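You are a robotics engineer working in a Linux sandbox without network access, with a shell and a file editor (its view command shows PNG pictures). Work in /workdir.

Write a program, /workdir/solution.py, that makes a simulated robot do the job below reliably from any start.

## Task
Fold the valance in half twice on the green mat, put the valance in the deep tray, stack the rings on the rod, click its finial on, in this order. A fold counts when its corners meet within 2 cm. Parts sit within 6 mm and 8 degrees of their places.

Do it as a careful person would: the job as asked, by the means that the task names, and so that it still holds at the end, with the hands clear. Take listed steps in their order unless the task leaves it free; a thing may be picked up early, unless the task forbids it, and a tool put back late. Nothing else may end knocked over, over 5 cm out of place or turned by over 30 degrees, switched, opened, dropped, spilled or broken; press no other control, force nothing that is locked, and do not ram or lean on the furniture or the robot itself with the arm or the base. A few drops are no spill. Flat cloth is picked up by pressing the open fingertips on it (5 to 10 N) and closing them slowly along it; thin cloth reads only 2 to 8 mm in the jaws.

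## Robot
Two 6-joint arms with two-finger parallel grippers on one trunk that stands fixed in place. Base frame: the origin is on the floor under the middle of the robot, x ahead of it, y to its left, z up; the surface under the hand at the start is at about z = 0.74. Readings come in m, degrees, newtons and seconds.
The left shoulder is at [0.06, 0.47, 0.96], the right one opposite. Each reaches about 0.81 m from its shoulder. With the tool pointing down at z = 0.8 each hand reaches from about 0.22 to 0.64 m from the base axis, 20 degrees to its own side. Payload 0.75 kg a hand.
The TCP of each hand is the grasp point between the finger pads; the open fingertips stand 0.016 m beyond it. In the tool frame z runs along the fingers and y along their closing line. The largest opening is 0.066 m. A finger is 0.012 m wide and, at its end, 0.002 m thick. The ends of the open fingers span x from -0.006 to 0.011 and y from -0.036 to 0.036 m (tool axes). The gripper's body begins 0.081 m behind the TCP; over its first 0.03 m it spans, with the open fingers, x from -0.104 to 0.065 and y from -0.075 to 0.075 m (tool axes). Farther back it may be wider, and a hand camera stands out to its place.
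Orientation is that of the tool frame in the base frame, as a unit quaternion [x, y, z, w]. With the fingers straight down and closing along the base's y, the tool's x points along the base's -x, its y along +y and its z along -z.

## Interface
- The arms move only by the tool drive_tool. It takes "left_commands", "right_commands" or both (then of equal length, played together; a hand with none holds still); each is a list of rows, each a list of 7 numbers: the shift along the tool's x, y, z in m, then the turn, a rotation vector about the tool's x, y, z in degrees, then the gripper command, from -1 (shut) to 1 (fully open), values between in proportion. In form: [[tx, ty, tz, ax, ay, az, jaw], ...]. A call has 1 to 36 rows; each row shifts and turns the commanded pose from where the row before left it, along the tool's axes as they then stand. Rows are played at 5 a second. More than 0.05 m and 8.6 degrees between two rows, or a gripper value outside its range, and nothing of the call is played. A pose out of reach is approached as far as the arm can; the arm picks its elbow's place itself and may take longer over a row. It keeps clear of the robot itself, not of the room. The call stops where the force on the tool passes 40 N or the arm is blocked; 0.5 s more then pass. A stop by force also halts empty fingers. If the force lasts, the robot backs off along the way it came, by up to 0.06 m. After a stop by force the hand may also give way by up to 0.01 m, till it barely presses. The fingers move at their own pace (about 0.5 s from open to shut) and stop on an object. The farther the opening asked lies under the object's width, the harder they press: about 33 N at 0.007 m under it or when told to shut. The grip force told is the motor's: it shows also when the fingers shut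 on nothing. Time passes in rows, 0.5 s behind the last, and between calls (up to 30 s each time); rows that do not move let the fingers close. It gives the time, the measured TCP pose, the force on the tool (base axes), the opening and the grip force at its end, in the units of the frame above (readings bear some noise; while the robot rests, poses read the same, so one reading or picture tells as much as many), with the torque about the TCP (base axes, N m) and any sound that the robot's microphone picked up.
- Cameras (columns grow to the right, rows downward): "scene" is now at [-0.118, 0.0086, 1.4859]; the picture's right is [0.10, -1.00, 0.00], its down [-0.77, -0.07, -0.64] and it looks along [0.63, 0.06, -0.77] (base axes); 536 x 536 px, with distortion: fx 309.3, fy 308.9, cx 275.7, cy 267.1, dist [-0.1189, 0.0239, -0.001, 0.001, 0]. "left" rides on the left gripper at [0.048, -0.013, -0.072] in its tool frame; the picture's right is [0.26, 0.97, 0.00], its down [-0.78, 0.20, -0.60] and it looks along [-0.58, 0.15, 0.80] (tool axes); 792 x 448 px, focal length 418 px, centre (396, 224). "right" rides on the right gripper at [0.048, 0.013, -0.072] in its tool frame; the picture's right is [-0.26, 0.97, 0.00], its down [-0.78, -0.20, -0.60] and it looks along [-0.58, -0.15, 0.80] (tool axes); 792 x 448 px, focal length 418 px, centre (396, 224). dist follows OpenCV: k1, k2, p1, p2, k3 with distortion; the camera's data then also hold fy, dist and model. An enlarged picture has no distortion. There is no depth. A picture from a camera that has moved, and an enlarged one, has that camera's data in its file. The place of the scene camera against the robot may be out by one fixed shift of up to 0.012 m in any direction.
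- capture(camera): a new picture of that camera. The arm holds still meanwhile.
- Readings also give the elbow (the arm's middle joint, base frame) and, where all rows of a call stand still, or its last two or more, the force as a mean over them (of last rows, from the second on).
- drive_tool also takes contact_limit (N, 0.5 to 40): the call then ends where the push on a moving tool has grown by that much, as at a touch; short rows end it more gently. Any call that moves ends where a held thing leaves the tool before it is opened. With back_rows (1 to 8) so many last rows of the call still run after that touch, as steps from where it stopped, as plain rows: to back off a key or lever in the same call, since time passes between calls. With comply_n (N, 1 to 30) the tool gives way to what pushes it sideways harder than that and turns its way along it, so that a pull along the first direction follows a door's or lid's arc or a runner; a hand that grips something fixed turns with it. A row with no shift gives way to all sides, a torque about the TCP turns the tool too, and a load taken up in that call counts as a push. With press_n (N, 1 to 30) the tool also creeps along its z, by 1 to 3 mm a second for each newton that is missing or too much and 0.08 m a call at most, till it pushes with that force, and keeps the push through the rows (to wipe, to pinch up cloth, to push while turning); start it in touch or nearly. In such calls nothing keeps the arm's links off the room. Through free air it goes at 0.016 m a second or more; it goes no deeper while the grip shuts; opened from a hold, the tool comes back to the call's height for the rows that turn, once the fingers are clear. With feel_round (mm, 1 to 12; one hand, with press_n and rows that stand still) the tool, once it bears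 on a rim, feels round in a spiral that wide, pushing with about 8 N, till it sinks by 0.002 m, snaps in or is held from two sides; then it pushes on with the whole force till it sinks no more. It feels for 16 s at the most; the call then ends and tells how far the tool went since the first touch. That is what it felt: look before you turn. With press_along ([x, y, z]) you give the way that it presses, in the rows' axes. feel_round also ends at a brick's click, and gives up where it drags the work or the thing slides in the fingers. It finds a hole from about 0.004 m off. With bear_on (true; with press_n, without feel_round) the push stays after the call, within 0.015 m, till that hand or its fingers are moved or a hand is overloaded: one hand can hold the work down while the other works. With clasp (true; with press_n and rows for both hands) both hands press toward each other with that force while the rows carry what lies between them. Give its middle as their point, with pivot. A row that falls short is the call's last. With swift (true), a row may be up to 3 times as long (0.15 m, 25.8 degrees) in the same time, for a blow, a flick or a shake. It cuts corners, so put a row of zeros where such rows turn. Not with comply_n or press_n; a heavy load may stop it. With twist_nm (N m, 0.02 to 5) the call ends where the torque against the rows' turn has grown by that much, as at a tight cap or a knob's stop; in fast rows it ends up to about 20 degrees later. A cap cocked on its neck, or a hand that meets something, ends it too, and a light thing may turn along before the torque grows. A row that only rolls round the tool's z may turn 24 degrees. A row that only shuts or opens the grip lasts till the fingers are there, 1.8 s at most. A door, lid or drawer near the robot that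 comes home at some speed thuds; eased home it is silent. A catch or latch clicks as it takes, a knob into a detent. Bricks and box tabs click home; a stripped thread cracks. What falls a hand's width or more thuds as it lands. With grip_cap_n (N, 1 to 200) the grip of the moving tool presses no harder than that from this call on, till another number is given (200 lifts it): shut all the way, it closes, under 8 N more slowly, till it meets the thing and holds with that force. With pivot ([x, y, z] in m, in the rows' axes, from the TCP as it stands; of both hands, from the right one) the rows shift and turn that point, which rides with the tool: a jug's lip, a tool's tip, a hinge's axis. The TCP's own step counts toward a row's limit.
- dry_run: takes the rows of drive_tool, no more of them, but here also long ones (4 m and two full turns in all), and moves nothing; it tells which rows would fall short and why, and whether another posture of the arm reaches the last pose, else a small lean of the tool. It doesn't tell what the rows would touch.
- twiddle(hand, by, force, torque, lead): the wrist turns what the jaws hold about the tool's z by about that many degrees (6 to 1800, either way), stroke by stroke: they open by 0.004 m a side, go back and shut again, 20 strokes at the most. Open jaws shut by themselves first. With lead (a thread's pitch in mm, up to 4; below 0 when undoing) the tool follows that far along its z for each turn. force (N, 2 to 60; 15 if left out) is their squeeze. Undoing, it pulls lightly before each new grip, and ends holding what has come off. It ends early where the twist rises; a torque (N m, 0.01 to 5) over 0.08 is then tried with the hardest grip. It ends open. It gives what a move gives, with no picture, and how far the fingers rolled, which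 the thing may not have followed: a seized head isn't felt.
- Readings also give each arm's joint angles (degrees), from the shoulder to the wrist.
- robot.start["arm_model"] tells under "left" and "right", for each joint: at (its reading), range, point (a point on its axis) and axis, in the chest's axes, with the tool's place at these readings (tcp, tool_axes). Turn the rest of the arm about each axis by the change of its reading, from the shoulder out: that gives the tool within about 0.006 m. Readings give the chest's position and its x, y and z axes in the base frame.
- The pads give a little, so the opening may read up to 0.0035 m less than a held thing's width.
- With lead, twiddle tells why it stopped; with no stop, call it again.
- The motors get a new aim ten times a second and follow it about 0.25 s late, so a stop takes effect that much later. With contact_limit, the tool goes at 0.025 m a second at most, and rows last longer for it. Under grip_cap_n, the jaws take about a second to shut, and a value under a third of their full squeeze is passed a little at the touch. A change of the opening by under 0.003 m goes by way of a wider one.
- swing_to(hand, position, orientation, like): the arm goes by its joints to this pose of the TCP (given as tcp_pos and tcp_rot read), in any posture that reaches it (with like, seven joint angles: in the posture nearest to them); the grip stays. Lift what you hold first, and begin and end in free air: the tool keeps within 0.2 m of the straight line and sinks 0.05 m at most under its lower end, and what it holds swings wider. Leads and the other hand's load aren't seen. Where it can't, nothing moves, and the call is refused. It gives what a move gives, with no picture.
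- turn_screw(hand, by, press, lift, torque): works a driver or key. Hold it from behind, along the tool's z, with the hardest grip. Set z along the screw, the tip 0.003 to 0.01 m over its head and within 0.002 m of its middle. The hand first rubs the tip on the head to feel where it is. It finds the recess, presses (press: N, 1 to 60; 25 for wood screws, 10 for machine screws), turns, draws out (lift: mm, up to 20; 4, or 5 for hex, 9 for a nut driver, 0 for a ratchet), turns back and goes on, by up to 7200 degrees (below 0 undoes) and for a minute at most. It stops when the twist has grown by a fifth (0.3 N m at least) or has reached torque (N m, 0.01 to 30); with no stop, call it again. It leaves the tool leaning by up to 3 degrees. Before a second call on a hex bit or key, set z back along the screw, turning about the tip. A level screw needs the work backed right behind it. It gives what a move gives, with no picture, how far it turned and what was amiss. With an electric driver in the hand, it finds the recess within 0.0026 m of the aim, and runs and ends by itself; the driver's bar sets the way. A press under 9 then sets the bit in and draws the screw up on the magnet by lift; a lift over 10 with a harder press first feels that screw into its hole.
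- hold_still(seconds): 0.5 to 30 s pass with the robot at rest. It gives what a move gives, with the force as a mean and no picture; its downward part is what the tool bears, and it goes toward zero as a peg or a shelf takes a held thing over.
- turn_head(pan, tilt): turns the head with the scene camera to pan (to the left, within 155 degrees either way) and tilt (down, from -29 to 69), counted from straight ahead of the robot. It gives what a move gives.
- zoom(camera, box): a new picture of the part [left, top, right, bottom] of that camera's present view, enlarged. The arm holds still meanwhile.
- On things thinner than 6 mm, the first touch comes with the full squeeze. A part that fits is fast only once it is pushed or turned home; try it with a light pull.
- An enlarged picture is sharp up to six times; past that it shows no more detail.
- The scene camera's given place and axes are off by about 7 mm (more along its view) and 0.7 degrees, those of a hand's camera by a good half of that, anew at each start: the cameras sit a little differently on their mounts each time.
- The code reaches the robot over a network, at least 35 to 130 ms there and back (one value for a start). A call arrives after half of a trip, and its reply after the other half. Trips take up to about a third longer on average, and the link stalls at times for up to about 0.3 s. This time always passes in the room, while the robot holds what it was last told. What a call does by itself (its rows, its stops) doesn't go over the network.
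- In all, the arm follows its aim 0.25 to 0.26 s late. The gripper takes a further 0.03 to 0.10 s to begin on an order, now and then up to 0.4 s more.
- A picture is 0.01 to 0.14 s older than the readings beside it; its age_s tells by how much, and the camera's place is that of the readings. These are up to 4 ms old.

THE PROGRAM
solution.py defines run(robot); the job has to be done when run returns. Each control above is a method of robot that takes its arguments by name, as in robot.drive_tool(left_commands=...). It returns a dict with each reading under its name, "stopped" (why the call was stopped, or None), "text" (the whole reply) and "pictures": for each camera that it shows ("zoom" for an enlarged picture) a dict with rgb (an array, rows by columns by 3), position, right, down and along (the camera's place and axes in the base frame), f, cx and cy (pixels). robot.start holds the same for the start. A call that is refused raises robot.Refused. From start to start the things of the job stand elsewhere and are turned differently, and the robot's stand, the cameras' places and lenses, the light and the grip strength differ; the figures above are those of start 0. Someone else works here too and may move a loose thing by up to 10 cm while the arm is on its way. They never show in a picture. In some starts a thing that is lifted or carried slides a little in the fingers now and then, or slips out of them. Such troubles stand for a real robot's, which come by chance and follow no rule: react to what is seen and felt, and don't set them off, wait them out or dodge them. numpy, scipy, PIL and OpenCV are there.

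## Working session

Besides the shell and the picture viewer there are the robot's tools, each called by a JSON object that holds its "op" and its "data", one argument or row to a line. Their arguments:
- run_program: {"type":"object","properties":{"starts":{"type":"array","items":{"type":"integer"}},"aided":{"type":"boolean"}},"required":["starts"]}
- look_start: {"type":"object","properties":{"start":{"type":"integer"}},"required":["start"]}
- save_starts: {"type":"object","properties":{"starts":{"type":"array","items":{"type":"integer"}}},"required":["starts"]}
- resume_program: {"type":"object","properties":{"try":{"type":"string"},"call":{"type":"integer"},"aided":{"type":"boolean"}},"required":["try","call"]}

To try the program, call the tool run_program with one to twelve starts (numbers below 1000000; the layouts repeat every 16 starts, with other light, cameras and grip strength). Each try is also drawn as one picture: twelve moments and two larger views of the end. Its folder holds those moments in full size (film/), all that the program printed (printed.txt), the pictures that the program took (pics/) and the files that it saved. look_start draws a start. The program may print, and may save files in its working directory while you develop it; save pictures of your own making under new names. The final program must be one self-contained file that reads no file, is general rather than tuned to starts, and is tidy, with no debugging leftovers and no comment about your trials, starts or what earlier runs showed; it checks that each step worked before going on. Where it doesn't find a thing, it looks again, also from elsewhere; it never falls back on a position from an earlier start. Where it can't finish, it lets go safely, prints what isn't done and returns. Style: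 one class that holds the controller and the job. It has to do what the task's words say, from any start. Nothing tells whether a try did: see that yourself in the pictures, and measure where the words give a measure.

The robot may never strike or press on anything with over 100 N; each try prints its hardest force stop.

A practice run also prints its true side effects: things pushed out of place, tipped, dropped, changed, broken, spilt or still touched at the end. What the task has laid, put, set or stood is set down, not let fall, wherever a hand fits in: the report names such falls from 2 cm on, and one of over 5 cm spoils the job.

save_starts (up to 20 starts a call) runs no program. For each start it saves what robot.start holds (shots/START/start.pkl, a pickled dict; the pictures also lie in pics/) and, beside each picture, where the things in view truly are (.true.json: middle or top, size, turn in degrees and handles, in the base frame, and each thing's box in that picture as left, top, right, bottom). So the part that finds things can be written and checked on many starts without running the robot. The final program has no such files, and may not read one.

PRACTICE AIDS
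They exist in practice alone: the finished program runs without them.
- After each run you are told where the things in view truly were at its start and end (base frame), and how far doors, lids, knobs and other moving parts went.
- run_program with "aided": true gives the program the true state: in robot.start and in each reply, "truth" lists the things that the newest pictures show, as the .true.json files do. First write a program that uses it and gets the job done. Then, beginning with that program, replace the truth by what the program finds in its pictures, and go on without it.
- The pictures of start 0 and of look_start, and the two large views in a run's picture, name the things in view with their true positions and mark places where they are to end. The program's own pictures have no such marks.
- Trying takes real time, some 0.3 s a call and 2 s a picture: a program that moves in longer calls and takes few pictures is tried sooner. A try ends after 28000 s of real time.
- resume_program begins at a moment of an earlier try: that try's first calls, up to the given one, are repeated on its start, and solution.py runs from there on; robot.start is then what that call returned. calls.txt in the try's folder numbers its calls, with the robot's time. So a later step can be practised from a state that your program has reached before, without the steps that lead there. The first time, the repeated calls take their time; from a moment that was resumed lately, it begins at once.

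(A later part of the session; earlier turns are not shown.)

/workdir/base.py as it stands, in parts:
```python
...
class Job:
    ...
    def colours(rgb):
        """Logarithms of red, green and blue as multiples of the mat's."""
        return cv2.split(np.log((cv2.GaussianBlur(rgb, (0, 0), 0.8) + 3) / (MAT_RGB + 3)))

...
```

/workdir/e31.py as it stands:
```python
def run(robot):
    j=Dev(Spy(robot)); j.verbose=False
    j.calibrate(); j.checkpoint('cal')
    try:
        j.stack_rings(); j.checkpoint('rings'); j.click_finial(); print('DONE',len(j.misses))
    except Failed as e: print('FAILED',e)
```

```bash
cd /workdir; cat src/70_rings.py; cat e31.py
```

```text
    # ------------------------------------------------------------------ rings and finial

    def park(self, *hands):
        self.move({hand: self.rest_pose(hand) for hand in hands}, speed=0.25)
        for hand in hands:
            self.anchor(hand)

    def survey(self):
        """Park the left hand and note the rod, the rings on it, the small tray, the wall and the loose parts."""
        self.park("left")
        centre = np.array([0.48, 0.42])
        view = self.scene_view(self.at(centre, 0), 0.65)
        rod = self.find(view, "rod", centre, 0.3, pixel=0.001)
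        if rod is None:
            rod = self.search("rod")
        if rod is None:
            raise Failed("the rod is not to be seen")
        self.rod = rod
        self.ring_tray = self.find_tray(view, "ring tray", np.array([0.36, 0.36]))
        rgb, places = self.top_view(view, (0.5, 0.6), 0.4, pixel=0.002)
        self.wall = places[0, np.argmax(self.is_mat(rgb).mean(axis=0) > 0.3), 1] + 0.012
        self.count_rings()
        view = self.without(view, "rod", self.at(self.rod, 0))
        self.loose = [(kind, place) for kind in PARTS for score, place, _ in self.locate(view, kind, centre, 0.3, 0.002, pixel=0.001)
                      if score > LIKE_ENOUGH[kind] and place[1] < self.wall - 0.02]

    def count_rings(self):
        """Count the rings on the rod: each shows a little more brown beside the shaft than the one under it."""
        view = self.scene_view(self.at(self.rod, 0.04), 0.2)
        likeness = self.likeness("ring", view["rgb"], 0.0004)[0]
        for _ in range(2):
            rod = self.find(view, "rod", self.rod, 0.008)
            self.rod = self.rod if rod is None else rod
            covered = self.silhouette(view, self.shape("rod")[2:], self.at(self.rod, 0))
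            for self.stacked in range(7):
                ring = self.silhouette(view, self.shape("ring"), self.at(self.rod, BASE_HEIGHT + self.stacked * RING_HEIGHT))
                if likeness[ring > covered].sum() <= 0:
                    break
                covered |= ring

    def search(self, kind, wide=True):
        """Look for a thing from elsewhere: behind the rod and over the mat with the hand camera, and all over with the head."""
        spots = [] if kind == "rod" else [(self.rod + (0.09, 0.02), -60)]
        if wide:
            spots += [((x, y), -20) for x in (0.33, 0.52, 0.7) for y in (0.48, 0.28, 0.08)]
        for spot, yaw in spots:
            pose = self.downward(self.at(spot, 0), yaw) @ self.pose((0.09, 0, -0.16))
            pose[0, 3] = max(pose[0, 3], 0.26)
            self.move({"left": self.reachable("left", pose)}, speed=0.25, rest=1)
            view = self.hand_view("left")
            if kind != "rod":
                view = self.without(view, "rod", self.at(self.rod, 0))
            for score, place, _ in self.locate(view, kind, np.array(spot), 0.12, pixel=0.001):
                if score > LIKE_ENOUGH[kind] + 0.15 and not self.given_up(place):
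                    return place
        return None

    def given_up(self, place):
        return sum(np.linalg.norm(place - other) < 0.015 for other in self.misses) >= 3

    def floor_at(self, place):
        """Height of what a part at this place lies on."""
        if self.ring_tray is None:
            return 0.0
        centre, yaw = self.ring_tray
        return TRAY_FLOOR * np.all(np.abs((place - centre) @ self.turn(np.radians(yaw) * UP)[:2, :2]) < RING_TRAY[:2] / 2)

    def crowding(self, pose, gap, place):
        """How close the left hand comes, at this pose, to all but the part at place."""
        fingers = [(x * (0.006 + 0.2 * up), y * (gap / 2 + 0.003 + 0.4 * up), -up)
                   for up in np.arange(0, 0.1, 0.01) for x in (-1, 0, 1) for y in (-1, 1)]
        body = [(x, y, -0.097) for x in np.linspace(-0.107, 0.062, 10) for y in np.linspace(-0.075, 0.075, 9)]
        camera = [(x, y, -0.078) for x in (0.035, 0.06) for y in (-0.035, -0.013, 0.01)]
        points = np.array(fingers + body + camera) @ pose[:3, :3].T + pose[:3, 3] - MAT_Z * UP
        posts = [(*self.rod, BASE_RADIUS, BASE_HEIGHT), (*self.rod, SHAFT_RADIUS, PEG_TOP)]
        posts += [(*other, PARTS[kind][0], 2 * PARTS[kind][1] + self.floor_at(other))
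                  for kind, other in self.loose if np.linalg.norm(other - place) > 0.025]
        posts = np.array(posts)[:, None]
        room = np.maximum(np.linalg.norm(points[:, :2] - posts[..., :2], axis=2) - posts[..., 2], points[:, 2] - posts[..., 3])
        cost = 10 * max(0.016 - min(room.min(), self.wall - points[:, 1].max()), 0)
        cost += 10 * max(0.178 - points[points[:, 2] < 0.13, 0].min(initial=1), 0)
        if self.ring_tray is not None:
            centre, yaw = self.ring_tray
            local = (points[points[:, 2] < RING_TRAY[2] + 0.002, :2] - centre) @ self.turn(np.radians(yaw) * UP)[:2, :2]
            cost += 3 * np.max(0.007 - np.abs((np.abs(local) - RING_TRAY[:2] / 2).max(axis=1) + 0.002), initial=0)
        return cost

    def grasp_pose(self, kind, place, yaw, lean):
        """The pose that has the part's widest girth between the pads and the fingertips just off the floor."""
        middle = PARTS[kind][1]
        pose = self.downward(self.at(place, self.floor_at(place) + middle), yaw, lean)
        return self.shifted(pose, (middle - 0.0008 - 0.005 * np.linalg.norm(pose[:2, 2])) / -pose[2, 2] * pose[:3, 2])

    def hover_pose(self, grasp):
        """A pose above all things from which the hand camera has the place of a grasp between the fingers."""
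        hover = grasp @ self.pose((0.04, 0, -0.11))
        hover[2, 3] = MAT_Z + PEG_TOP + 0.025
        return hover

    def bearing(self, hand, place):
        return np.degrees(np.arctan2(*(place[:2] - self.shoulder[hand][:2])[::-1]))

    def choose_grasp(self, kind, place, gap):
        """The yaw and lean that keep the hand clear of other things and let it reach both the part and the rod."""
        upright = self.downward(self.at(self.rod, PEG_TOP + 0.012), self.bearing("left", self.rod))
        needed = self.apart(upright, self.reachable("left", upright))[1]
        choices = []
        for yaw in range(-110, 111, 10):
            for lean in (-10, -5, 0, 3, 6, 10, 15, 20, 25, 30, 35):
                grasp = self.grasp_pose(kind, place, yaw, lean)
                poses = [self.hover_pose(grasp), self.shifted(grasp, 0.03 * UP), grasp]
                if max(self.wrist_span("left", pose) for pose in poses) <= REACH:
                    cost = sum(self.crowding(pose, gap, place) for pose in poses[::2])
                    cost += 0.00005 * abs(yaw - self.bearing("left", place)) + 0.00003 * (lean - needed) ** 2
                    choices.append((cost + (0.003 if kind == "finial" else 0.0005) * max(needed - lean, 0), yaw, lean, poses))
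        for _, yaw, lean, poses in sorted(choices, key=lambda choice: choice[0])[:25]:
            if self.can_reach("left", poses):
                return yaw, lean
        return None

    def holds(self, kind):
        return abs(self.state["left_finger_gap"] - 2 * PARTS[kind][0] + 0.001) < 0.005

    def pick_up(self, kind, place):
        """Take a part with the left hand.  Gives the place of its foot in the hand's frame, or None."""
        gap = 2 * PARTS[kind][0] + 0.014
        angles = self.choose_grasp(kind, place, gap)
        self.note(kind, place*1000, angles)
        if angles is None:
            return None
        self.move({"left": self.hover_pose(self.grasp_pose(kind, place, *angles))}, speed=0.25, gap=gap, rest=1)
        view = self.without(self.hand_view("left"), "rod", self.at(self.rod, 0))
        place = self.find(view, kind, place, 0.02, self.floor_at(place))
        if place is None:
            self.note('not there'); self.snap('nothere',size=0,hands=['left'])
            return None
        grasp = self.grasp_pose(kind, place, *angles)
        above = self.reachable("left", self.shifted(grasp, 0.1 * UP))
        self.move({"left": [above, self.shifted(grasp, 0.03 * UP)]}, speed=0.15)
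        self.move({"left": grasp}, speed=0.05, rest=1)
        for cap in (12, 200):
            self.grip(["left"], 0.0, grip_cap_n=cap)
        taken, held = self.where("left"), self.holds(kind)
        if not held:
            self.grip(["left"], gap)
        self.move({"left": [self.shifted(grasp, 0.03 * UP), above]}, speed=0.15)
        self.anchor("left")
        foot = self.at(place, self.floor_at(place))
        return (grasp, np.linalg.inv(taken) @ self.pose(foot, self.turn(np.radians(angles[0]) * UP))) if held else None

    def over_rod(self, held, height, back=0.0):
        """The hand's pose that holds a part upright with its foot at this height on the rod's axis, or short of it."""
        frame = self.pose(self.at(self.rod, height), self.turn(np.radians(self.bearing("left", self.rod)) * UP))
        frame = frame @ self.pose((-back, 0, 0))
        for lean in np.radians(np.arange(30)):
            pose = frame @ self.pose(axes=self.turn((0, -lean, 0))) @ np.linalg.inv(held)
            if self.wrist_span("left", pose) <= REACH:
                break
        return pose

    def take_aim(self, kind, held):
        """Look from just short of the rod at both it and the part.  Gives the part's place in the hand, or None."""
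        self.move({"left": self.over_rod(held, PEG_TOP + 0.02, 0.08)}, rest=1)
        view = self.hand_view("left")
        hand = view["pose"] @ np.linalg.inv(self.mounted(view["mount"], self.errors["left"])) @ self.pose(TIP)
        foot = (hand @ held)[:3, 3]
        ray, matches = self.unit(foot - view["pose"][:3, 3]), []
        for slide in np.arange(-0.003, 0.0091, 0.0015):
            near = foot + slide * ray
            matches += [(score - 4 * abs(slide), np.r_[place, near[2]])
                        for score, place, _ in self.locate(view, kind, near, 0.01, near[2] - MAT_Z, pixel=0.0003)]
        score, foot = max(matches, key=lambda match: match[0], default=(0, None))
        self.note(np.array([m[0] for m in matches])*100)
        if score < LIKE_ENOUGH[kind] or not self.holds(kind):
            return None
        rod = self.find(self.without(view, kind, foot), "rod", self.rod, 0.015)
        self.dbg(kind, view, hand, held, foot, rod)
        if rod is None:
            return None
        self.rod = rod
        return self.pose((np.linalg.inv(hand) @ np.r_[foot, 1])[:3], held[:3, :3])

    def put_back(self, held, grasp, gap):
        """Set what the left hand holds down where it was taken."""
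        self.move({"left": [self.reachable("left", self.shifted(grasp, 0.11 * UP)), self.shifted(grasp, 0.03 * UP)]})
        self.move({"left": self.shifted(grasp, 0.001 * UP)}, speed=0.05, rest=1)
        self.grip(["left"], gap, 2)
        self.move({"left": self.reachable("left", self.shifted(grasp, 0.11 * UP))}, speed=0.15)

    def bring(self, kind, place):
        """Fetch a part and hold it just over the rod's peg.  Gives its pose in the hand, or None."""
        self.misses.append(place)
        taken = self.pick_up(kind, place)
        if taken is None:
            return None
        grasp, held = taken
        for _ in range(3):
            aimed = self.take_aim(kind, held)
            if aimed is not None:
                self.move({"left": [self.over_rod(aimed, PEG_TOP + lift) for lift in (0.015, 0.003)]}, speed=0.1)
                self.settle(["left"], 0.0007)
            if not self.holds(kind):
                break
            if aimed is not None:
                return aimed
            self.survey()
        if self.state["left_finger_gap"] > 0.003:
            self.put_back(held, grasp, 2 * PARTS[kind][0] + 0.012)
        return None

    def leave_rod(self, kind, held):
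        self.grip(["left"], 2 * PARTS[kind][0] + 0.014, 2)
        self.move({"left": [self.over_rod(held, height) for height in (SHAFT_TOP, PEG_TOP + 0.035)]}, speed=0.15)

    def stack_rings(self):
        expected = 0
        for _ in range(20):
            self.survey()
            rings = [place for kind, place in self.loose if kind == "ring" and not self.given_up(place)]
            expected = max(expected, self.stacked + len(rings))
            self.note('rings', self.stacked, len(rings))
            place = max(rings, key=lambda ring: ring[0]) if rings else self.search("ring", wide=self.stacked < expected)
            if place is None:
                break
            held = self.bring("ring", place)
            if held is not None:
                heights = SHAFT_TOP - 0.008, BASE_HEIGHT + self.stacked * RING_HEIGHT + 0.001
                self.move({"left": [self.over_rod(held, height) for height in heights]}, speed=0.05, rest=1)
                self.st('ring down',['left'])
                self.leave_rod("ring", held)
        if self.stacked < expected or not expected:
            raise Failed(f"only {self.stacked} rings are on the rod")

    def finial_is_on(self):
        self.park("left")
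        view = self.scene_view(self.at(self.rod, SHAFT_TOP), 0.2)
        return self.find(view, "finial", self.rod, 0.005, SHAFT_TOP) is not None

    def click_finial(self):
        for _ in range(6):
            self.survey()
            balls = [place for kind, place in self.loose if kind == "finial" and not self.given_up(place)]
            place = balls[0] if balls else self.search("finial")
            if place is None:
                break
            held = self.bring("finial", place)
            if held is None:
                continue
            clicked = False
            for height in (0.0, -0.008, -0.014, -0.02):
                self.move({"left": self.over_rod(held, SHAFT_TOP + height)}, speed=0.02, rest=1)
                self.st('press',['left'])
                clicked = "snap" in str(self.state.get("heard")) or "click" in str(self.state.get("heard"))
                if clicked:
                    break
            self.move({"left": self.over_rod(held, SHAFT_TOP - 0.002)}, speed=0.05)
            self.leave_rod("finial", held)
            self.note('clicked', clicked)
            if self.finial_is_on() and clicked:
                return
        raise Failed("the finial is not clicked on")

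def run(robot):
    j=Dev(Spy(robot)); j.verbose=False
    j.calibrate(); j.checkpoint('cal')
    try:
        j.stack_rings(); j.checkpoint('rings'); j.click_finial(); print('DONE',len(j.misses))
    except Failed as e: print('FAILED',e)
```

```bash
cd /workdir; cat dev.py; cat sheet.py
```

```text
# ---- development harness
import pickle, time, os
np.set_printoptions(precision=1, suppress=True, linewidth=200)
class Spy:
    def __init__(s, r, n=0): s.r=r; s.n=n; s.start=r.start; s.Refused=r.Refused; s.last=r.start
    def __getattr__(s, k):
        f=getattr(s.r,k)
        def g(**kw):
            s.n+=1; s.last=f(**kw); return s.last
        return g
class Dev(Job):
    verbose=True
    def play(self, steps, **o):
        t0=time.time()
        ok=super().play(steps, **o)
        if self.verbose or not ok:
            for h in steps:
                w=self.where(h); g=self.goal[h]
                (self.note if ok else print)(f"#{self.robot.n} t={self.state['t']:.0f} ({time.time()-t0:.0f}s) {h[0]} n={len(steps[h])} at",(w[:3,3]-[0,0,MAT_Z])*1000,'err',(w-g)[:3,3]*1000,np.degrees(self.turn_of(w[:3,:3]@g[:3,:3].T)),'F',self.state[h+'_contact_force'],f"gap {self.state[h+'_finger_gap']*1000:.1f} {self.state[h+'_grasp_force']}",o or '',self.state['stopped'] or '')
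        extra=[l for l in self.state['text'].split('\n') if not l.startswith(('t:','left_','right_','chest','head pan','left joints allow','right joints allow','stops so far','stopped in'))]
        if extra: self.note('    TEXT',extra)
        if 'out of reach' in self.state['text']: raise Failed('reach')
        return ok
    def checkpoint(self,name):
        d={k:v for k,v in self.__dict__.items() if k not in('robot',)}
        d['_n']=self.robot.n
        pickle.dump(d,open(f'ck_{name}.pkl','wb')); print('CHECKPOINT',name,'call',self.robot.n)
    @classmethod
    def restore(cls,robot,path):
        d=pickle.load(open(path,'rb')); j=cls.__new__(cls); j.robot=Spy(robot,d.pop('_n')); j.__dict__.update(d); return j
    def truth(self,name='valance'):
        return [t for t in self.robot.last.get('truth',[]) if t['name']==name]
    def off(self):
        return np.r_[(self.phase-[0.002,0.0275]+0.025)%0.05-0.025,0]
    def tc(self,label=''):
        t=self.truth()
        if not t: return None
        c=np.array(t[0]['own_corners'])+self.off()
        print('TRUTH',label,((c-[0,0,MAT_Z])*1000).round().astype(int).tolist(),'top',t[0]['top_z'],'open',t[0].get('lies_open'),{k:v for k,v in t[0].items() if k not in('name','centre','corners','top_z','own_corners','lies_open','box')} or '')
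        return c
    def snap(self,name,centre=(0.45,0.05),size=0.7,hands=()):
        self.shots=getattr(self,'shots',0)+1
        if size:
            v=self.scene_view(self.at(centre,0),size); cv2.imwrite(f's{self.shots:02d}_{name}.png',np.clip(v['rgb'],0,255).astype(np.uint8)[...,::-1]); pickle.dump(v,open(f's{self.shots:02d}_{name}.pkl','wb'))
            c=self.tc(name)
        for h in hands:
            v=self.hand_view(h,learn=False); cv2.imwrite(f's{self.shots:02d}_{name}_{h[0]}.png',np.clip(v['rgb'],0,255).astype(np.uint8)[...,::-1]); pickle.dump(v,open(f's{self.shots:02d}_{name}_{h[0]}.pkl','wb'))
        return c if size else None
    def report(self):
        for h in HANDS:
            e=self.errors[h]; print(h,len(self.sightings[h]),h in self.tip_pixels,np.degrees(e[:6]),e[6:9]*1e3,np.degrees(e[9:11]),e[11:13]*1e3,e[13:16]*1e3,np.degrees(e[16:]))
        print('phase',self.phase*1000,'scene',self.head['pose'][:3,:3]@self.scene_error[:3,3]*1000,np.degrees(self.turn_of(self.scene_error[:3,:3])))
    def pair(self,x,h,w,lean=20,tilt=0,y=0.0,turn=0):
        d=np.array([-np.sin(np.radians(turn)),np.cos(np.radians(turn))])
        return {hd:self.downward(self.at(np.array([x,y])+s*w/2*d,h),turn-90*s,lean,tilt*s) for hd,s in zip(HANDS,(1,-1))}
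    def tour(self,*pp,**o):
        return self.move({h:[p[h] for p in pp] for h in pp[0]},**o)
    def ptest(self,name,V,lift=0.1,back=0.03,hrel=0.006,pics=True):
        # V[hand]=(a,b,phi,opening,depth)
        c=self.tc('before'); P={}; K={'left':3,'right':0}
        u=self.unit(c[3][:2]-c[0][:2]); f=np.array([u[1],-u[0]]); y0=np.degrees(np.arctan2(f[1],f[0]))
        for h,(a,b,phi,g,d) in V.items():
            s=1 if h=='left' else -1
            P[h]=(c[K[h]][:2]+a*f-s*b*u,y0+s*(phi if phi<70 else phi-180))
        at=lambda z,x=0:{h:self.downward(self.at(p+x*f,z[h] if isinstance(z,dict) else z),yaw) for h,(p,yaw) in P.items()}
        v=self.verbose; self.verbose=False
        self.tour(at(0.06)); self.play({h:[(at(0.02)[h],V[h][3])]*2 for h in V})
        self.move(at({h:-V[h][4] for h in V}),speed=0.05)
        def rel(l):
            c=np.array(self.truth()[0]['own_corners'])+self.off()
            for h in V:
                w=self.where(h)[:3,3]; d=c[K[h]]-w; s=1 if h=='left' else -1
                print(f"{name} {h[0]} {l:6s} corner-tip",np.array([d[:2]@f,-s*d[:2]@u,d[2]])*1000,'tip h',round((w[2]-MAT_Z)*1000,1),'Fz',self.state[h+'_contact_force'][2],f"gap {self.state[h+'_finger_gap']*1000:.1f}",self.state[h+'_grasp_force'])
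        self.robot.capture(camera='scene'); rel('down')
        if not self.grip(list(V),0.0,6): self.grip(list(V),0.0,2)
        self.move(at(lift,back),speed=0.1)
        self.snap(name,(0.4,0),0,V); self.robot.capture(camera='scene'); rel('lifted')
        self.tour(at(0.04,0.005),at(hrel),speed=0.1)
        self.grip(list(V),0.03,3); w={h:self.where(h)[:3,3] for h in V}
        self.move(at(0.12),speed=0.15)
        self.robot.capture(camera='scene'); c=np.array(self.truth()[0]['own_corners'])+self.off()
        for h in V:
            d=c[K[h]]-w[h]; s=1 if h=='left' else -1; print(f"{name} {h[0]} landed corner-tip",np.array([d[:2]@f,-s*d[:2]@u,c[K[h]][2]-MAT_Z])*1000)
        self.verbose=v
    def ends(self,mid,heading,h,span,roll=0):
        f=np.array([np.cos(np.radians(heading)),np.sin(np.radians(heading))]); out={}
        for hd,s in zip(HANDS,(1,-1)):
            R=self.turn(np.radians(heading)*UP)@self.held[hd]
            inward=self.unit(f-s*self.left_of(f)); R=self.turn(np.radians(roll)*np.cross(np.r_[inward,0],UP))@R
            out[hd]=self.reachable(hd,self.pose(self.at(np.array(mid)+s*span/2*self.left_of(f),h),R))
        return out
    def take(self,heading):
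        self.held={h:self.turn(-np.radians(heading)*UP)@self.goal[h][:3,:3] for h in HANDS}
        return np.linalg.norm((self.goal['left']-self.goal['right'])[:2,3])
    def rel(self,label,pairs):
        self.robot.capture(camera='scene'); c=np.array(self.truth()[0]['own_corners'])+self.off()
        print(label,[(h[0],k,((c[k]-self.where(h)[:3,3])*1000).round().tolist()) for h,k in pairs])
    def landed(self,label,pairs,f):
        c=np.array(self.truth()[0]['own_corners'])+self.off(); u=self.left_of(f)
        print(label,'top-bottom (along, inward, up)',[(np.array([(c[a]-c[b])[:2]@f,-s*(c[a]-c[b])[:2]@u,(c[a]-c[b])[2]])*1000).round().tolist() for (a,b),s in zip(pairs,(1,-1))])
    def bar(self,mid,heading,h,span,roll=0):
        f=np.array([np.cos(np.radians(heading)),np.sin(np.radians(heading))]); out={}
        for hd,s in zip(HANDS,(1,-1)):
            R=self.turn(np.radians(roll)*np.r_[self.left_of(f),0])@self.turn(np.radians(heading)*UP)@self.held[hd]
            out[hd]=self.reachable(hd,self.pose(self.at(np.array(mid)+s*span/2*self.left_of(f),h),R))
        return out
    def pleat(self,holds,gap=0.04,z=-0.002,lean=0,cap=8):
        P={h:self.across(h,self.at(p,z[h] if isinstance(z,dict) else z),c,lean) for h,(p,c) in holds.items()}
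        self.move({h:[self.shifted(p,k*UP) for k in (0.09,0.03)] for h,p in P.items()},gap=gap)
        self.move(P,speed=0.05); self.st('down',holds)
        if not self.grip(list(P),0.003,6,grip_cap_n=200): self.grip(list(P),0.003,2)
        self.grip(list(P),0.0,3,grip_cap_n=cap); self.st('shut',holds)
    def st(self,l,hands=HANDS):
        self.note(l,f"#{self.robot.n} t={self.state['t']:.0f}",[(h[0],((self.where(h)[:3,3]-[0,0,MAT_Z])*1000).round().tolist(),self.state[h+'_contact_force'][2],round(self.state[h+'_finger_gap']*1000,1),self.state[h+'_grasp_force']) for h in hands])
    def along(self,o,corner,way,dist,inset):
        i=np.linalg.norm(o-corner,axis=1).argmin(); o=np.roll(o,-i,axis=0)
        if way<0: o=np.roll(o[::-1],1,axis=0)
        o=ndimage.gaussian_filter1d(o[:len(o)//2],8,axis=0,mode='nearest'); o[0]=corner
        s=np.r_[0,np.cumsum(np.linalg.norm(np.diff(o,axis=0),axis=1))]
        P=lambda d:np.array([np.interp(d,s,o[:,k]) for k in (0,1)])
        t=self.unit(P(dist+0.03)-P(dist-0.03))
        return P(dist)+way*inset*self.left_of(t),t
    def pleat2(self,P,gap=0.04,cap=8):
        self.move({h:[self.shifted(p,k*UP) for k in (0.09,0.03)] for h,p in P.items()},gap=gap)
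        self.move(P,speed=0.05); self.st('down',P)
        if not self.grip(list(P),0.003,6,grip_cap_n=200): self.grip(list(P),0.003,2)
        self.grip(list(P),0.0,3,grip_cap_n=cap); self.st('shut',P)
    def spread(self):
        c=np.array(self.truth()[0]['own_corners']); print('SPREAD',[round(np.linalg.norm(c[a]-c[b])*1000) for a,b in((0,1),(2,3),(0,2),(0,3),(1,2),(1,3))])
    def straddle(self,holds,gap=0.042,tilt=5,z=-0.002,lean=0,cap=8,rows=7):
        # holds: hand -> (edge, inward, depth)
        def at(h,g):
            edge,inward,depth=holds[h]
            P=self.across(h,self.at(edge+(depth-gap/2)*inward,0),inward,lean)
            R=self.turn(np.radians(tilt)*np.cross(np.r_[inward,0],UP))@P[:3,:3]
            ax=R[:,1]*np.sign(R[:2,1]@inward)
            return self.pose(self.at(edge+(depth-g)*inward,z+0.005*np.linalg.norm(P[:2,2]))+g/2*ax,R)
        self.move({h:[self.shifted(at(h,gap),k*UP) for k in (0.09,0.03)] for h in holds},gap=gap)
        self.move({h:at(h,gap) for h in holds},speed=0.05); self.st('down',holds)
        self.grip(list(holds),gap,1,grip_cap_n=200)
        if not self.shut({h:at(h,0.004) for h in holds},0.004,rows): self.shut({h:at(h,0.004) for h in holds},0.004,2)
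        self.grip(list(holds),0.0,3,grip_cap_n=cap); self.st('shut',holds)
    def scoop(self,holds,gap=0.046,dz=0.005,z=0.0005,lean=0,cap=12,most=30,rows=8):
        def at(h,g):
            edge,inward,depth=holds[h]
            P=self.across(h,self.at(edge+(depth-gap/2)*inward,0),inward,lean)
            tilt=min(np.radians(most),np.arcsin(min(1,dz/g)))
            R=self.turn(tilt*np.cross(np.r_[inward,0],UP))@P[:3,:3]
            ax=R[:,1]*np.sign(R[:2,1]@inward)
            return self.pose(self.at(edge+(depth-g*np.cos(tilt))*inward,z+0.005*np.linalg.norm(P[:2,2]))+g/2*ax,R)
        self.move({h:[self.shifted(at(h,gap),k*UP) for k in (0.09,0.03)] for h in holds},gap=gap,grip_cap_n=200)
        self.move({h:at(h,gap) for h in holds},speed=0.05); self.st('down',holds)
        G=gap*(0.005/gap)**(np.arange(1,rows+1)/rows)
        if not self.play({h:[(at(h,g),g) for g in G] for h in holds}): self.play({h:[(at(h,0.005),0.005)]*2 for h in holds})
        self.grip(list(holds),0.0,3,grip_cap_n=cap); self.st('shut',holds)
    def scoop2(self,holds,gap=0.046,dz=0.005,z=0.0005,cap=12,most=30,rows=8):
        # holds: hand -> (edge, inward, depth, yaw)
        def at(h,g):
            edge,inward,depth,yaw=holds[h]
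            tilt=min(np.radians(most),np.arcsin(min(1,dz/g)))
            P=self.downward(self.at(edge+(depth-gap/2)*inward,0),yaw)
            ax=P[:3,1]*np.sign(np.cross(P[:3,3]-self.shoulder[h],UP)@P[:3,1])
            P=self.reachable(h,P,ax)
            R=self.turn(tilt*np.cross(np.r_[inward,0],UP))@P[:3,:3]
            ax=R[:,1]*np.sign(R[:2,1]@inward)
            return self.pose(self.at(edge+(depth-g*np.cos(tilt))*inward,z+0.005*np.linalg.norm(P[:2,2]))+g/2*ax,R)
        self.move({h:[self.shifted(at(h,gap),k*UP) for k in (0.09,0.03)] for h in holds},gap=gap,grip_cap_n=200)
        self.move({h:at(h,gap) for h in holds},speed=0.05); self.st('down',holds)
        G=gap*(0.005/gap)**(np.arange(1,rows+1)/rows)
        if not self.play({h:[(at(h,g),g) for g in G] for h in holds}): self.play({h:[(at(h,0.005),0.005)]*2 for h in holds})
        self.grip(list(holds),0.0,3,grip_cap_n=cap); self.st('shut',holds)
    def scoop3(self,holds,depth=0.02,out=0.006,tilt=23,z=0.0,cap=12,rows=7,travel=1.0,end=0.006):
        # holds: hand -> (edge, inward, yaw)
        t=np.radians(tilt); gap=(depth+out)/np.cos(t)
        def at(h,g):
            edge,inward,yaw=holds[h]
            R=self.turn(t*np.cross(np.r_[inward,0],UP))@self.downward((0,0,0),yaw)[:3,:3]
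            ax=R[:,1]*np.sign(R[:2,1]@inward)
            P=self.pose(self.at(edge+(-out+travel*(gap-g)*np.cos(t))*inward,z+0.002*np.sin(t))+g/2*ax,R)
            return P if h=='left' else self.reachable(h,P,ax*np.sign(np.cross(P[:3,3]-self.shoulder[h],UP)@ax))
        self.move({h:[self.shifted(at(h,gap),k*UP) for k in (0.09,0.04)] for h in holds},gap=gap,grip_cap_n=200)
        self.move({h:at(h,gap) for h in holds},speed=0.05); self.st('down',holds); self.snap('down',(0,0),0,holds)
        G=np.linspace(gap,end,rows+1)[1:]
        if not self.play({h:[(at(h,g),g) for g in G] for h in holds}): self.play({h:[(at(h,end),end)]*2 for h in holds})
        self.grip(list(holds),0.0,3,grip_cap_n=cap); self.st('shut',holds); print([at(h,end)[:3,3]*1000-[0,0,740] for h in holds])

    def dbg(self,kind,view,hand,held,foot,rod):
        self.shots=getattr(self,'shots',0)+1
        cv2.imwrite(f's{self.shots:02d}_aim.png',np.clip(view['rgb'],0,255).astype(np.uint8)[...,::-1])
        T=lambda n:[np.array(t['centre'])+self.off() for t in self.truth(n)]
        pickle.dump((kind,view,hand,held,{n:(T(n),self.truth(n)) for n in ('curtain ring','ball finial','curtain ring rod')},self.stacked,self.rod),open(f'aim{self.shots:02d}.pkl','wb'))
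        tr=T('curtain ring' if kind=='ring' else 'ball finial'); 
        self.note('aim',kind,'moved in hand',((foot-(hand@held)[:3,3])*1000),'gap',self.state['left_finger_gap']*1000,end=' ')
        if tr:
            t=max(tr,key=lambda p:p[2]); self.note('err',(foot-t+[0,0,0.005 if kind=='ring' else 0.0155])*1000,'tilt',max(self.truth('curtain ring' if kind=='ring' else 'ball finial'),key=lambda t:t['centre'][2])['tilt'],end=' ')
        if rod is not None and T('curtain ring rod'): self.note('rod err',(rod-T('curtain ring rod')[0][:2])*1000,end=' ')
        self.note('hand-where',(hand-self.where('left'))[:3,3]*1000)
    def note(self,*a,**k):
        print(*a,**k,file=open('log.txt','a'))
import sys,glob,cv2,numpy as np,os
run=sorted(glob.glob(f'/workdir/runs/{sys.argv[1]}*'))[-1]; pat=sys.argv[2] if len(sys.argv)>2 else 's*.png'; H=int(sys.argv[3]) if len(sys.argv)>3 else 400
fs=sorted(sum((glob.glob(run+'/'+p) for p in pat.split(',')),[])); rows=[[]]; W=1900
for f in fs:
    im=cv2.imread(f); k=H/im.shape[0]*(1 if im.shape[1]<1.3*im.shape[0] else 0.8); im=cv2.resize(im,None,fx=k,fy=k,interpolation=cv2.INTER_AREA if k<1 else cv2.INTER_CUBIC)
    im=cv2.copyMakeBorder(im,0,max(0,H-im.shape[0]),0,2,0)[:H]
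    cv2.putText(im,os.path.basename(f)[:-4],(4,16),0,0.55,(0,255,255),2)
    if sum(x.shape[1] for x in rows[-1])+im.shape[1]>W: rows.append([])
    rows[-1].append(im)
rows=[np.hstack(r) for r in rows]; W=max(r.shape[1] for r in rows)
cv2.imwrite('/workdir/v/t.png',np.vstack([cv2.copyMakeBorder(r,0,0,0,W-r.shape[1],0) for r in rows])); print(run,len(fs))
```

```bash
cd /workdir; cat t_loc.py | head -60; ls runs/046_start*/ | head -80; cat tools.py | head -40
```

```text
import pickle,cv2,numpy as np,subprocess,time
subprocess.run('cat src/[0-8]*.py > base.py',shell=True)
from base import *
np.set_printoptions(precision=1,suppress=True,linewidth=220)
for s in (1,2,4,5,6,7,10,12,13,15):
    D=pickle.load(open(f'runs/037_start{s}/D.pkl','rb')); j=Job.__new__(Job); j.gains={}; j.stacked=0
    for k in ('rings','all','cloth','tray','rod'): D[k]['rgb']=j.balanced('scene',D[k]['rgb'])
    for k in ('h1','h2'): D[k]['rgb']=j.balanced('left',D[k]['rgb'])
    T=lambda n:[(np.array(t['centre'])+D['off'],t) for k,t in D['truth'].items() if k[0]==n]
    print('---',s,(1/j.gains['scene']*MAT_RGB),(1/j.gains['left']*MAT_RGB))
    t0=time.time()
    for kind,name,k,c in (('deep tray','deep tray','tray',(0.43,-0.33)),('ring tray','curtain ring tray','rings',(0.36,0.36))):
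        f=j.locate(D[k],kind,np.array(c),0.15,yaws=np.arange(-90,90,3),pixel=0.003); g=j.locate(D[k],kind,f[0][1],0.01,yaws=f[0][2]+np.arange(-3,3.1,0.5),pixel=0.001)[0]
        p,t=T(name)[0]; print(kind,[round(float(x[0]),2) for x in f[:3]],round(g[0],2),(g[1]-p[:2])*1000,g[2]-t['yaw']-90,end=' | ')
    print(round(time.time()-t0,1))
    for kind,name in (('ring','curtain ring'),('rod','curtain ring rod'),('finial','ball finial')):
        f=j.locate(D['rings'],kind,np.array([0.46,0.43]),0.26,0.002,pixel=0.001); tr=T(name)
        print(' ',kind,[(round(float(x[0]),2),int(min(np.linalg.norm(x[1]-p[:2]) for p,_ in tr)*1000)) for x in f[:len(tr)+2]],end=' hand: ')
        for k in ('h1','h2'):
            for p,t in tr:
                px=j.project(D[k],p)
                if not (30<px[0]<760 and 20<px[1]<430): continue
                g=j.locate(D[k],kind,p[:2]+[0.002,-0.001],0.012,t['foot_top_z'][0]-MAT_Z)
                print((round(float(g[0][0]),2),((g[0][1]-p[:2])*1000).round(1).tolist()) if g else None,end='')
        print()
runs/046_start201/:
aim01.pkl
aim02.pkl
aim03.pkl
aim04.pkl
aim05.pkl
aim07.pkl
aim08.pkl
calls.txt
ck_cal.pkl
ck_rings.pkl
film
film.png
log.txt
pics
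printed.txt
s01_aim.png
s02_aim.png
s03_aim.png
s04_aim.png
s05_aim.png
s06_nothere_l.pkl
s06_nothere_l.png
s07_aim.png
s08_aim.png
solution.py

runs/046_start205/:
aim01.pkl
aim02.pkl
aim03.pkl
aim04.pkl
aim05.pkl
aim06.pkl
calls.txt
ck_cal.pkl
ck_rings.pkl
film
film.png
log.txt
pics
printed.txt
s01_aim.png
s02_aim.png
s03_aim.png
s04_aim.png
s05_aim.png
s06_aim.png
solution.py

runs/046_start43/:
aim01.pkl
aim02.pkl
aim03.pkl
aim04.pkl
aim05.pkl
calls.txt
ck_cal.pkl
ck_rings.pkl
film
film.png
log.txt
pics
printed.txt
s01_aim.png
s02_aim.png
s03_aim.png
s04_aim.png
s05_aim.png
s06_nothere_l.pkl
s06_nothere_l.png
s07_nothere_l.pkl
s07_nothere_l.png
s08_nothere_l.pkl
s08_nothere_l.png
solution.py

runs/046_start7/:
aim01.pkl
aim02.pkl
import numpy as np, cv2, json, pickle, glob
from scipy.spatial.transform import Rotation as Rot
np.set_printoptions(precision=4, suppress=True, linewidth=160)
def loadpic(path):
    p=json.load(open(path.replace('.png','.json')))
    p={k:(np.array(v) if isinstance(v,list) else v) for k,v in p.items()}
    p['rgb']=cv2.imread(path)[...,::-1].copy()
    return p
def project(p,P):
    d=np.asarray(P,float)-p['position']
    z=d@p['along']; x=d@p['right']/z; y=d@p['down']/z
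    if p.get('dist') is not None:
        k1,k2,p1,p2,k3=p['dist']; r=x*x+y*y; g=1+k1*r+k2*r*r+k3*r**3
        x,y=x*g+2*p1*x*y+p2*(r+2*x*x), y*g+p1*(r+2*y*y)+2*p2*x*y
    return np.stack([p['f']*x+p['cx'],p.get('fy',p['f'])*y+p['cy']],-1)
def top(p,x0,x1,y0,y1,res=0.001,z=0.74):
    X,Y=np.meshgrid(np.arange(x1,x0,-res),np.arange(y1,y0,-res),indexing='ij')
    uv=project(p,np.stack([X,Y,0*X+z],-1)).astype(np.float32)-0.5
    return cv2.remap(p['rgb'],uv[...,0],uv[...,1],cv2.INTER_CUBIC)
def save(name,rgb): cv2.imwrite('/workdir/v/'+name+'.png',rgb[...,::-1] if rgb.ndim==3 else rgb)
```

```bash
cd /workdir; cat > t_hov.py <<'E'
import pickle,cv2,numpy as np,subprocess,glob
subprocess.run('cat src/[0-8]*.py > base.py',shell=True)
from base import *
np.set_printoptions(precision=2,suppress=True,linewidth=220)
j=Job.__new__(Job); j.stacked=0; rows=[]
fs=sorted(glob.glob('runs/046_start*/s*nothere_l.pkl')); print(len(fs))
for f in [x for x in fs if 'start7' not in x][:3:2]+[x for x in fs if 'start7' in x][:12:4]:
    v=pickle.load(open(f,'rb')); print(f)
    r,g,b=j.colours(v['rgb'])
    ims=[np.clip(v['rgb']*0.8,0,255).astype(np.uint8)[...,::-1]]
    for x,lo,hi in ((r-g,0,1.2),(b-g,-0.8,0.4),(g,-0.8,0.8)):
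        ims.append(cv2.applyColorMap(np.uint8(np.clip((x-lo)/(hi-lo),0,1)*255),cv2.COLORMAP_TURBO))
    rows.append(np.hstack([cv2.resize(i[60:400,150:650],(450,306)) for i in ims]))
cv2.imwrite('v/t.png',np.vstack(rows))
E
python3 t_hov.py
```

```text
13
runs/046_start201/s06_nothere_l.pkl
runs/046_start43/s07_nothere_l.pkl
runs/046_start7/s03_nothere_l.pkl
runs/046_start7/s07_nothere_l.pkl
runs/046_start7/s11_nothere_l.pkl
```

View /workdir/v/t.png

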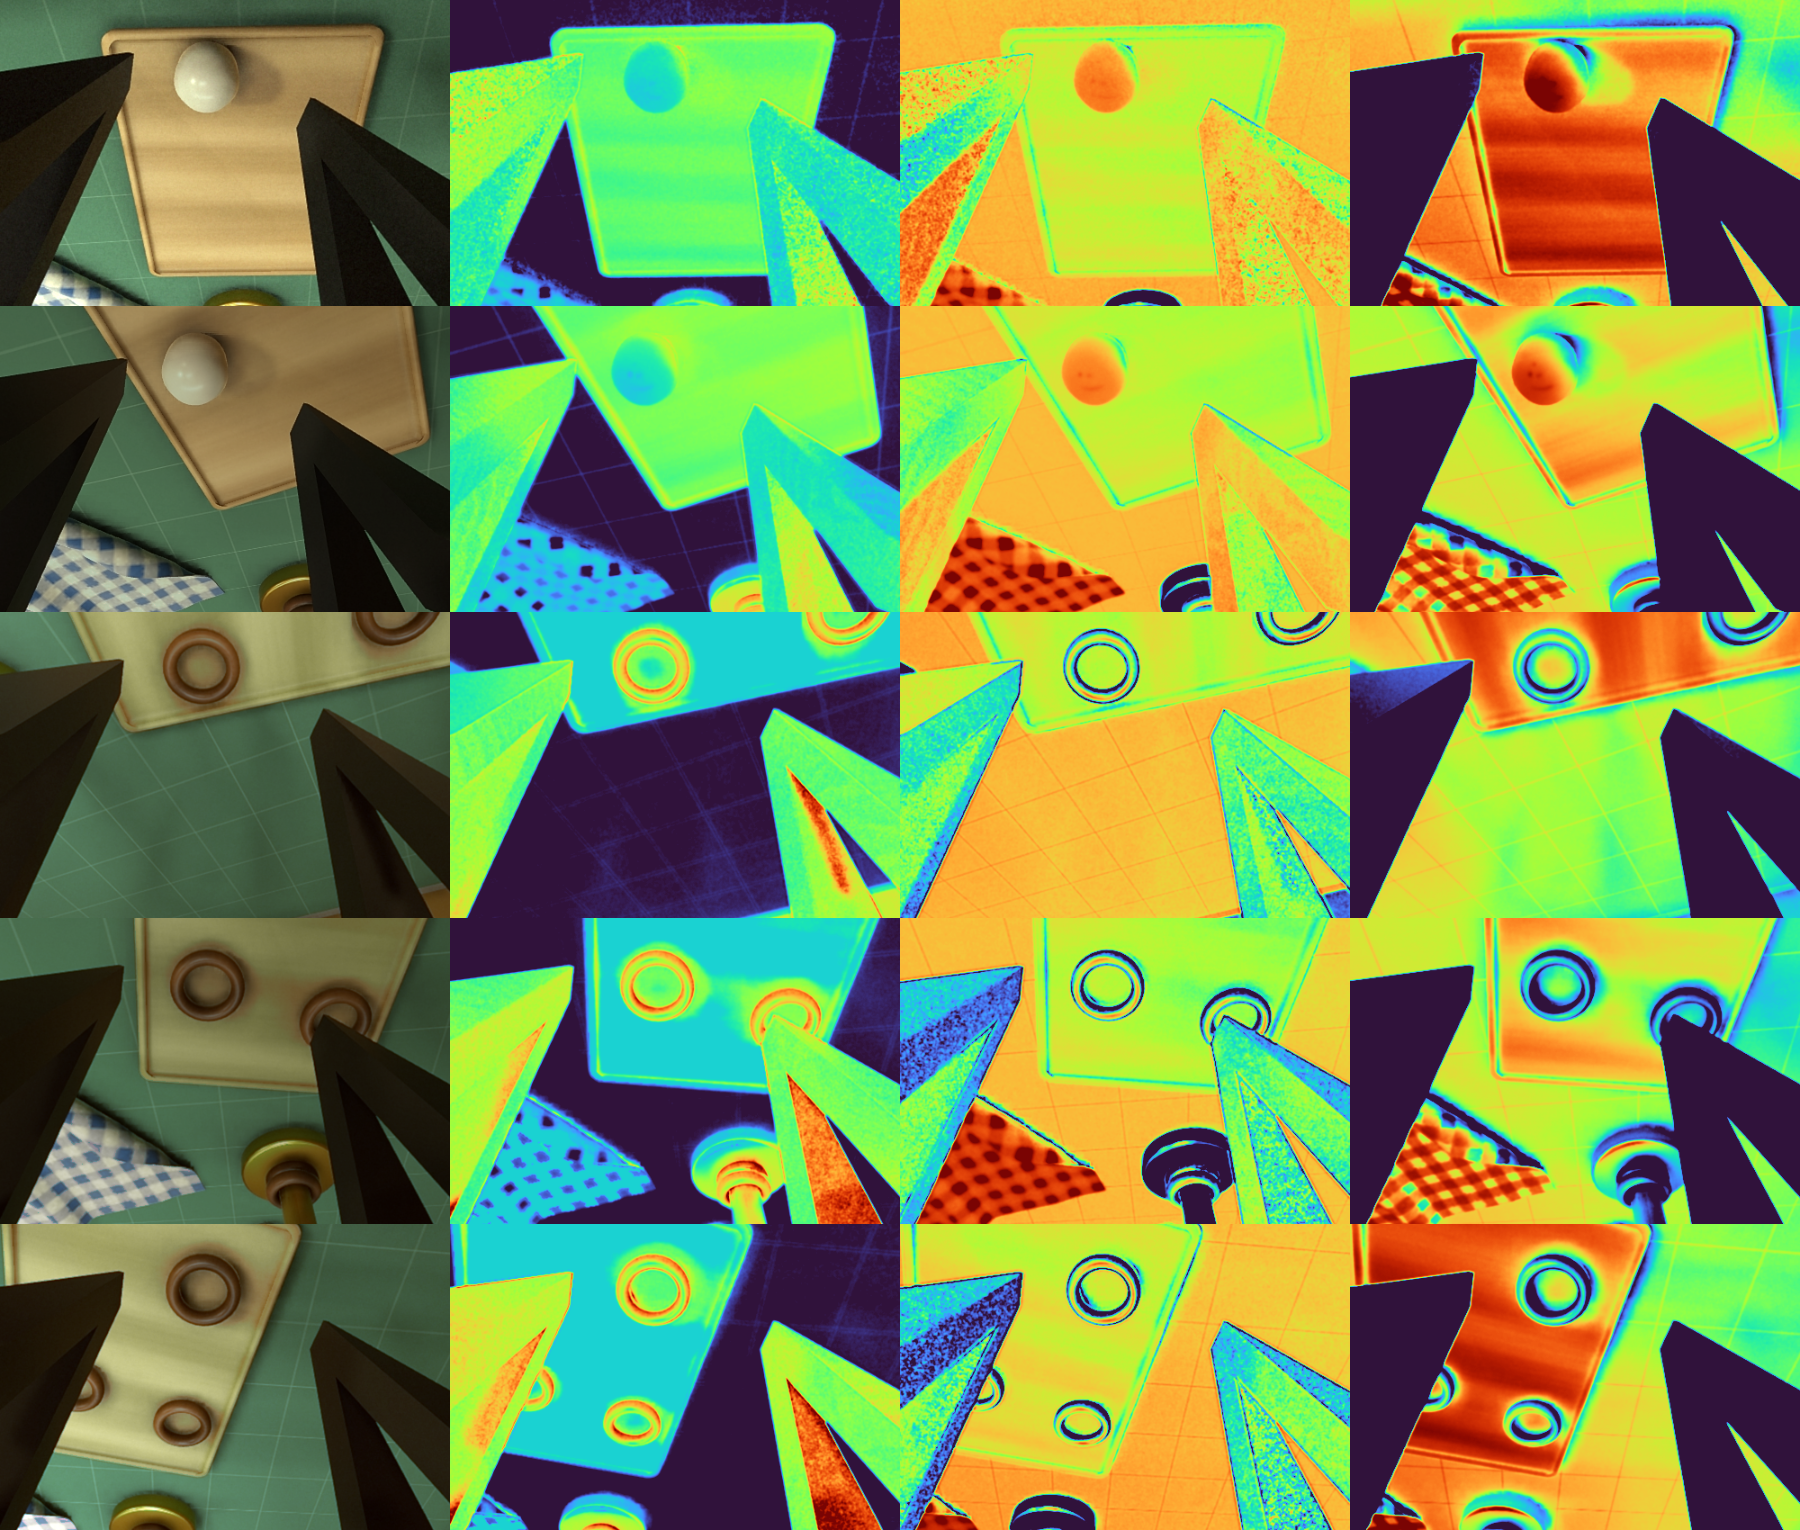

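```bash
cd /workdir; grep -h "^aim" runs/046_start*/log.txt runs/045_start*/log.txt | cut -c1-200 | head -50; grep -h -A6 "aim finial" runs/046_start205/log.txt | cut -c1-200
```

```text
aim ring moved in hand [-1.8 -1.1  0. ] gap 40.9 err [-0.5 -0.4 -0.3] tilt 0 rod err [-0.7 -0.5] hand-where [ 0.2  0.1 -0.1]
aim ring moved in hand [-1.   1.5  1.3] gap 40.599999999999994 err [-1.3 -0.4  0.6] tilt 0 rod err [-0.7 -0.5] hand-where [-0.1 -0.2 -0.1]
aim ring moved in hand [-0.4 -0.1  0. ] gap 40.9 err [-0.4 -0.8  0.5] tilt 0 rod err [-0.3 -0.5] hand-where [-0.2  0.1  0.1]
aim ring moved in hand [ 0.3 -1.7  0. ] gap 40.599999999999994 err [-0.2 -0.5  0.2] tilt 0 rod err [ 0.1 -0.5] hand-where [ 0.1 -0.1 -0.1]
aim ring moved in hand [-0.9  0.5  1.3] gap 40.599999999999994 err [-1.2 -0.2  1.7] tilt 0 rod err [-0.4 -1.1] hand-where [0.  0.2 0. ]
aim finial moved in hand [ 1.3 -0.2 -2.7] gap 31.6 err [ 2.1 -1.3 -3. ] tilt 0 rod err [ 1.4 -3.5] hand-where [ 0.1 -0.1 -0.1]
aim finial moved in hand [2.7 1.2 0. ] gap 35.1 err [ 6.  -4.2 -1.1] tilt 91 rod err [ 0.5 -0.2] hand-where [-0.  -0.1  0.1]
aim ring moved in hand [-0.6 -0.2  1.3] gap 40.7 err [-0.8 -0.2  1.7] tilt 0 rod err [ 0.1 -0. ] hand-where [ 0.1 -0.   0.1]
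aim ring moved in hand [-1.1  0.4  1.3] gap 40.800000000000004 err [-0.3  0.1  0.9] tilt 0 rod err [ 0.2 -0.1] hand-where [-0.1  0.  -0.1]
aim ring moved in hand [1.1 1.7 0. ] gap 41.0 err [ 1.5  0.3 -5.7] tilt 166 rod err [-0.1 -0.2] hand-where [-0.1 -0.  -0.2]
aim ring moved in hand [-1.   0.9  1.3] gap 40.800000000000004 err [-0.8 -0.4  1.2] tilt 0 rod err [ 0.2 -0.1] hand-where [ 0.3 -0.1 -0. ]
aim ring moved in hand [-1.2 -1.3  2.7] gap 40.800000000000004 err [-0.7 -0.4  0.7] tilt 1 rod err [0.7 0. ] hand-where [-0.  -0.1 -0.1]
aim finial moved in hand [-0.4 -0.5 -1.3] gap 31.4 err [ 0.5  0.  -0.8] tilt 1 rod err [1.1 0.7] hand-where [ 0.  -0.   0.1]
aim ring moved in hand [0.  0.6 1.3] gap 40.800000000000004 err [-0.6 -0.3  1. ] tilt 0 rod err [-0.3 -0.2] hand-where [-0.1 -0.  -0. ]
aim ring moved in hand [ 0.7 -0.1  1.3] gap 40.800000000000004 err [-0.7 -0.7  0.6] tilt 0 rod err [-0.3 -0.2] hand-where [-0.1  0.  -0.1]
aim ring moved in hand [ 0.3 -0.6  1.3] gap 40.5 err [-0.5 -0.4  1.1] tilt 0 rod err [-0.4 -0.2] hand-where [-0.2  0.2  0.2]
aim ring moved in hand [-0.3  0.8  0. ] gap 40.800000000000004 err [-0.1 -0.8 -0.3] tilt 0 rod err [-0.  -0.3] hand-where [ 0.1  0.2 -0. ]
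aim ring moved in hand [-6.2  1.9  2.6] gap 40.800000000000004 err [ 0.2  0.1 -1.3] tilt 1 rod err [ 0.1 -0.8] hand-where [0.1 0.2 0.2]
aim ring moved in hand [-1.1 -1.3  0. ] gap 40.9 err [-0.4 -0.4 -0.5] tilt 0 rod err [-0.5  0.2] hand-where [ 0.1 -0.  -0. ]
aim ring moved in hand [ 0.2 -1.3 -1.3] gap 40.7 err [-0.4  0.1 -1.3] tilt 0 rod err [-0.6  0.1] hand-where [-0.1 -0.1  0.1]
aim finial moved in hand [2.1 0.7] gap 31.3 err [2.4 0.5 0.4] tilt 0 rod err [2.1 0.8] hand-where [-0.1 -0.   0. ]
aim finial moved in hand [-0.4 -0.5 -1.3] gap 31.4 err [ 0.5  0.  -0.8] tilt 1 rod err [1.1 0.7] hand-where [ 0.  -0.   0.1]
press #157 t=192 [('l', [521.0, 478.0, 81.0], 1.1, 31.4, 32.3)]
    TEXT ['heard: snap']
press #158 t=193 [('l', [521.0, 479.0, 80.0], 12.3, 31.4, 32.5)]
clicked True
```

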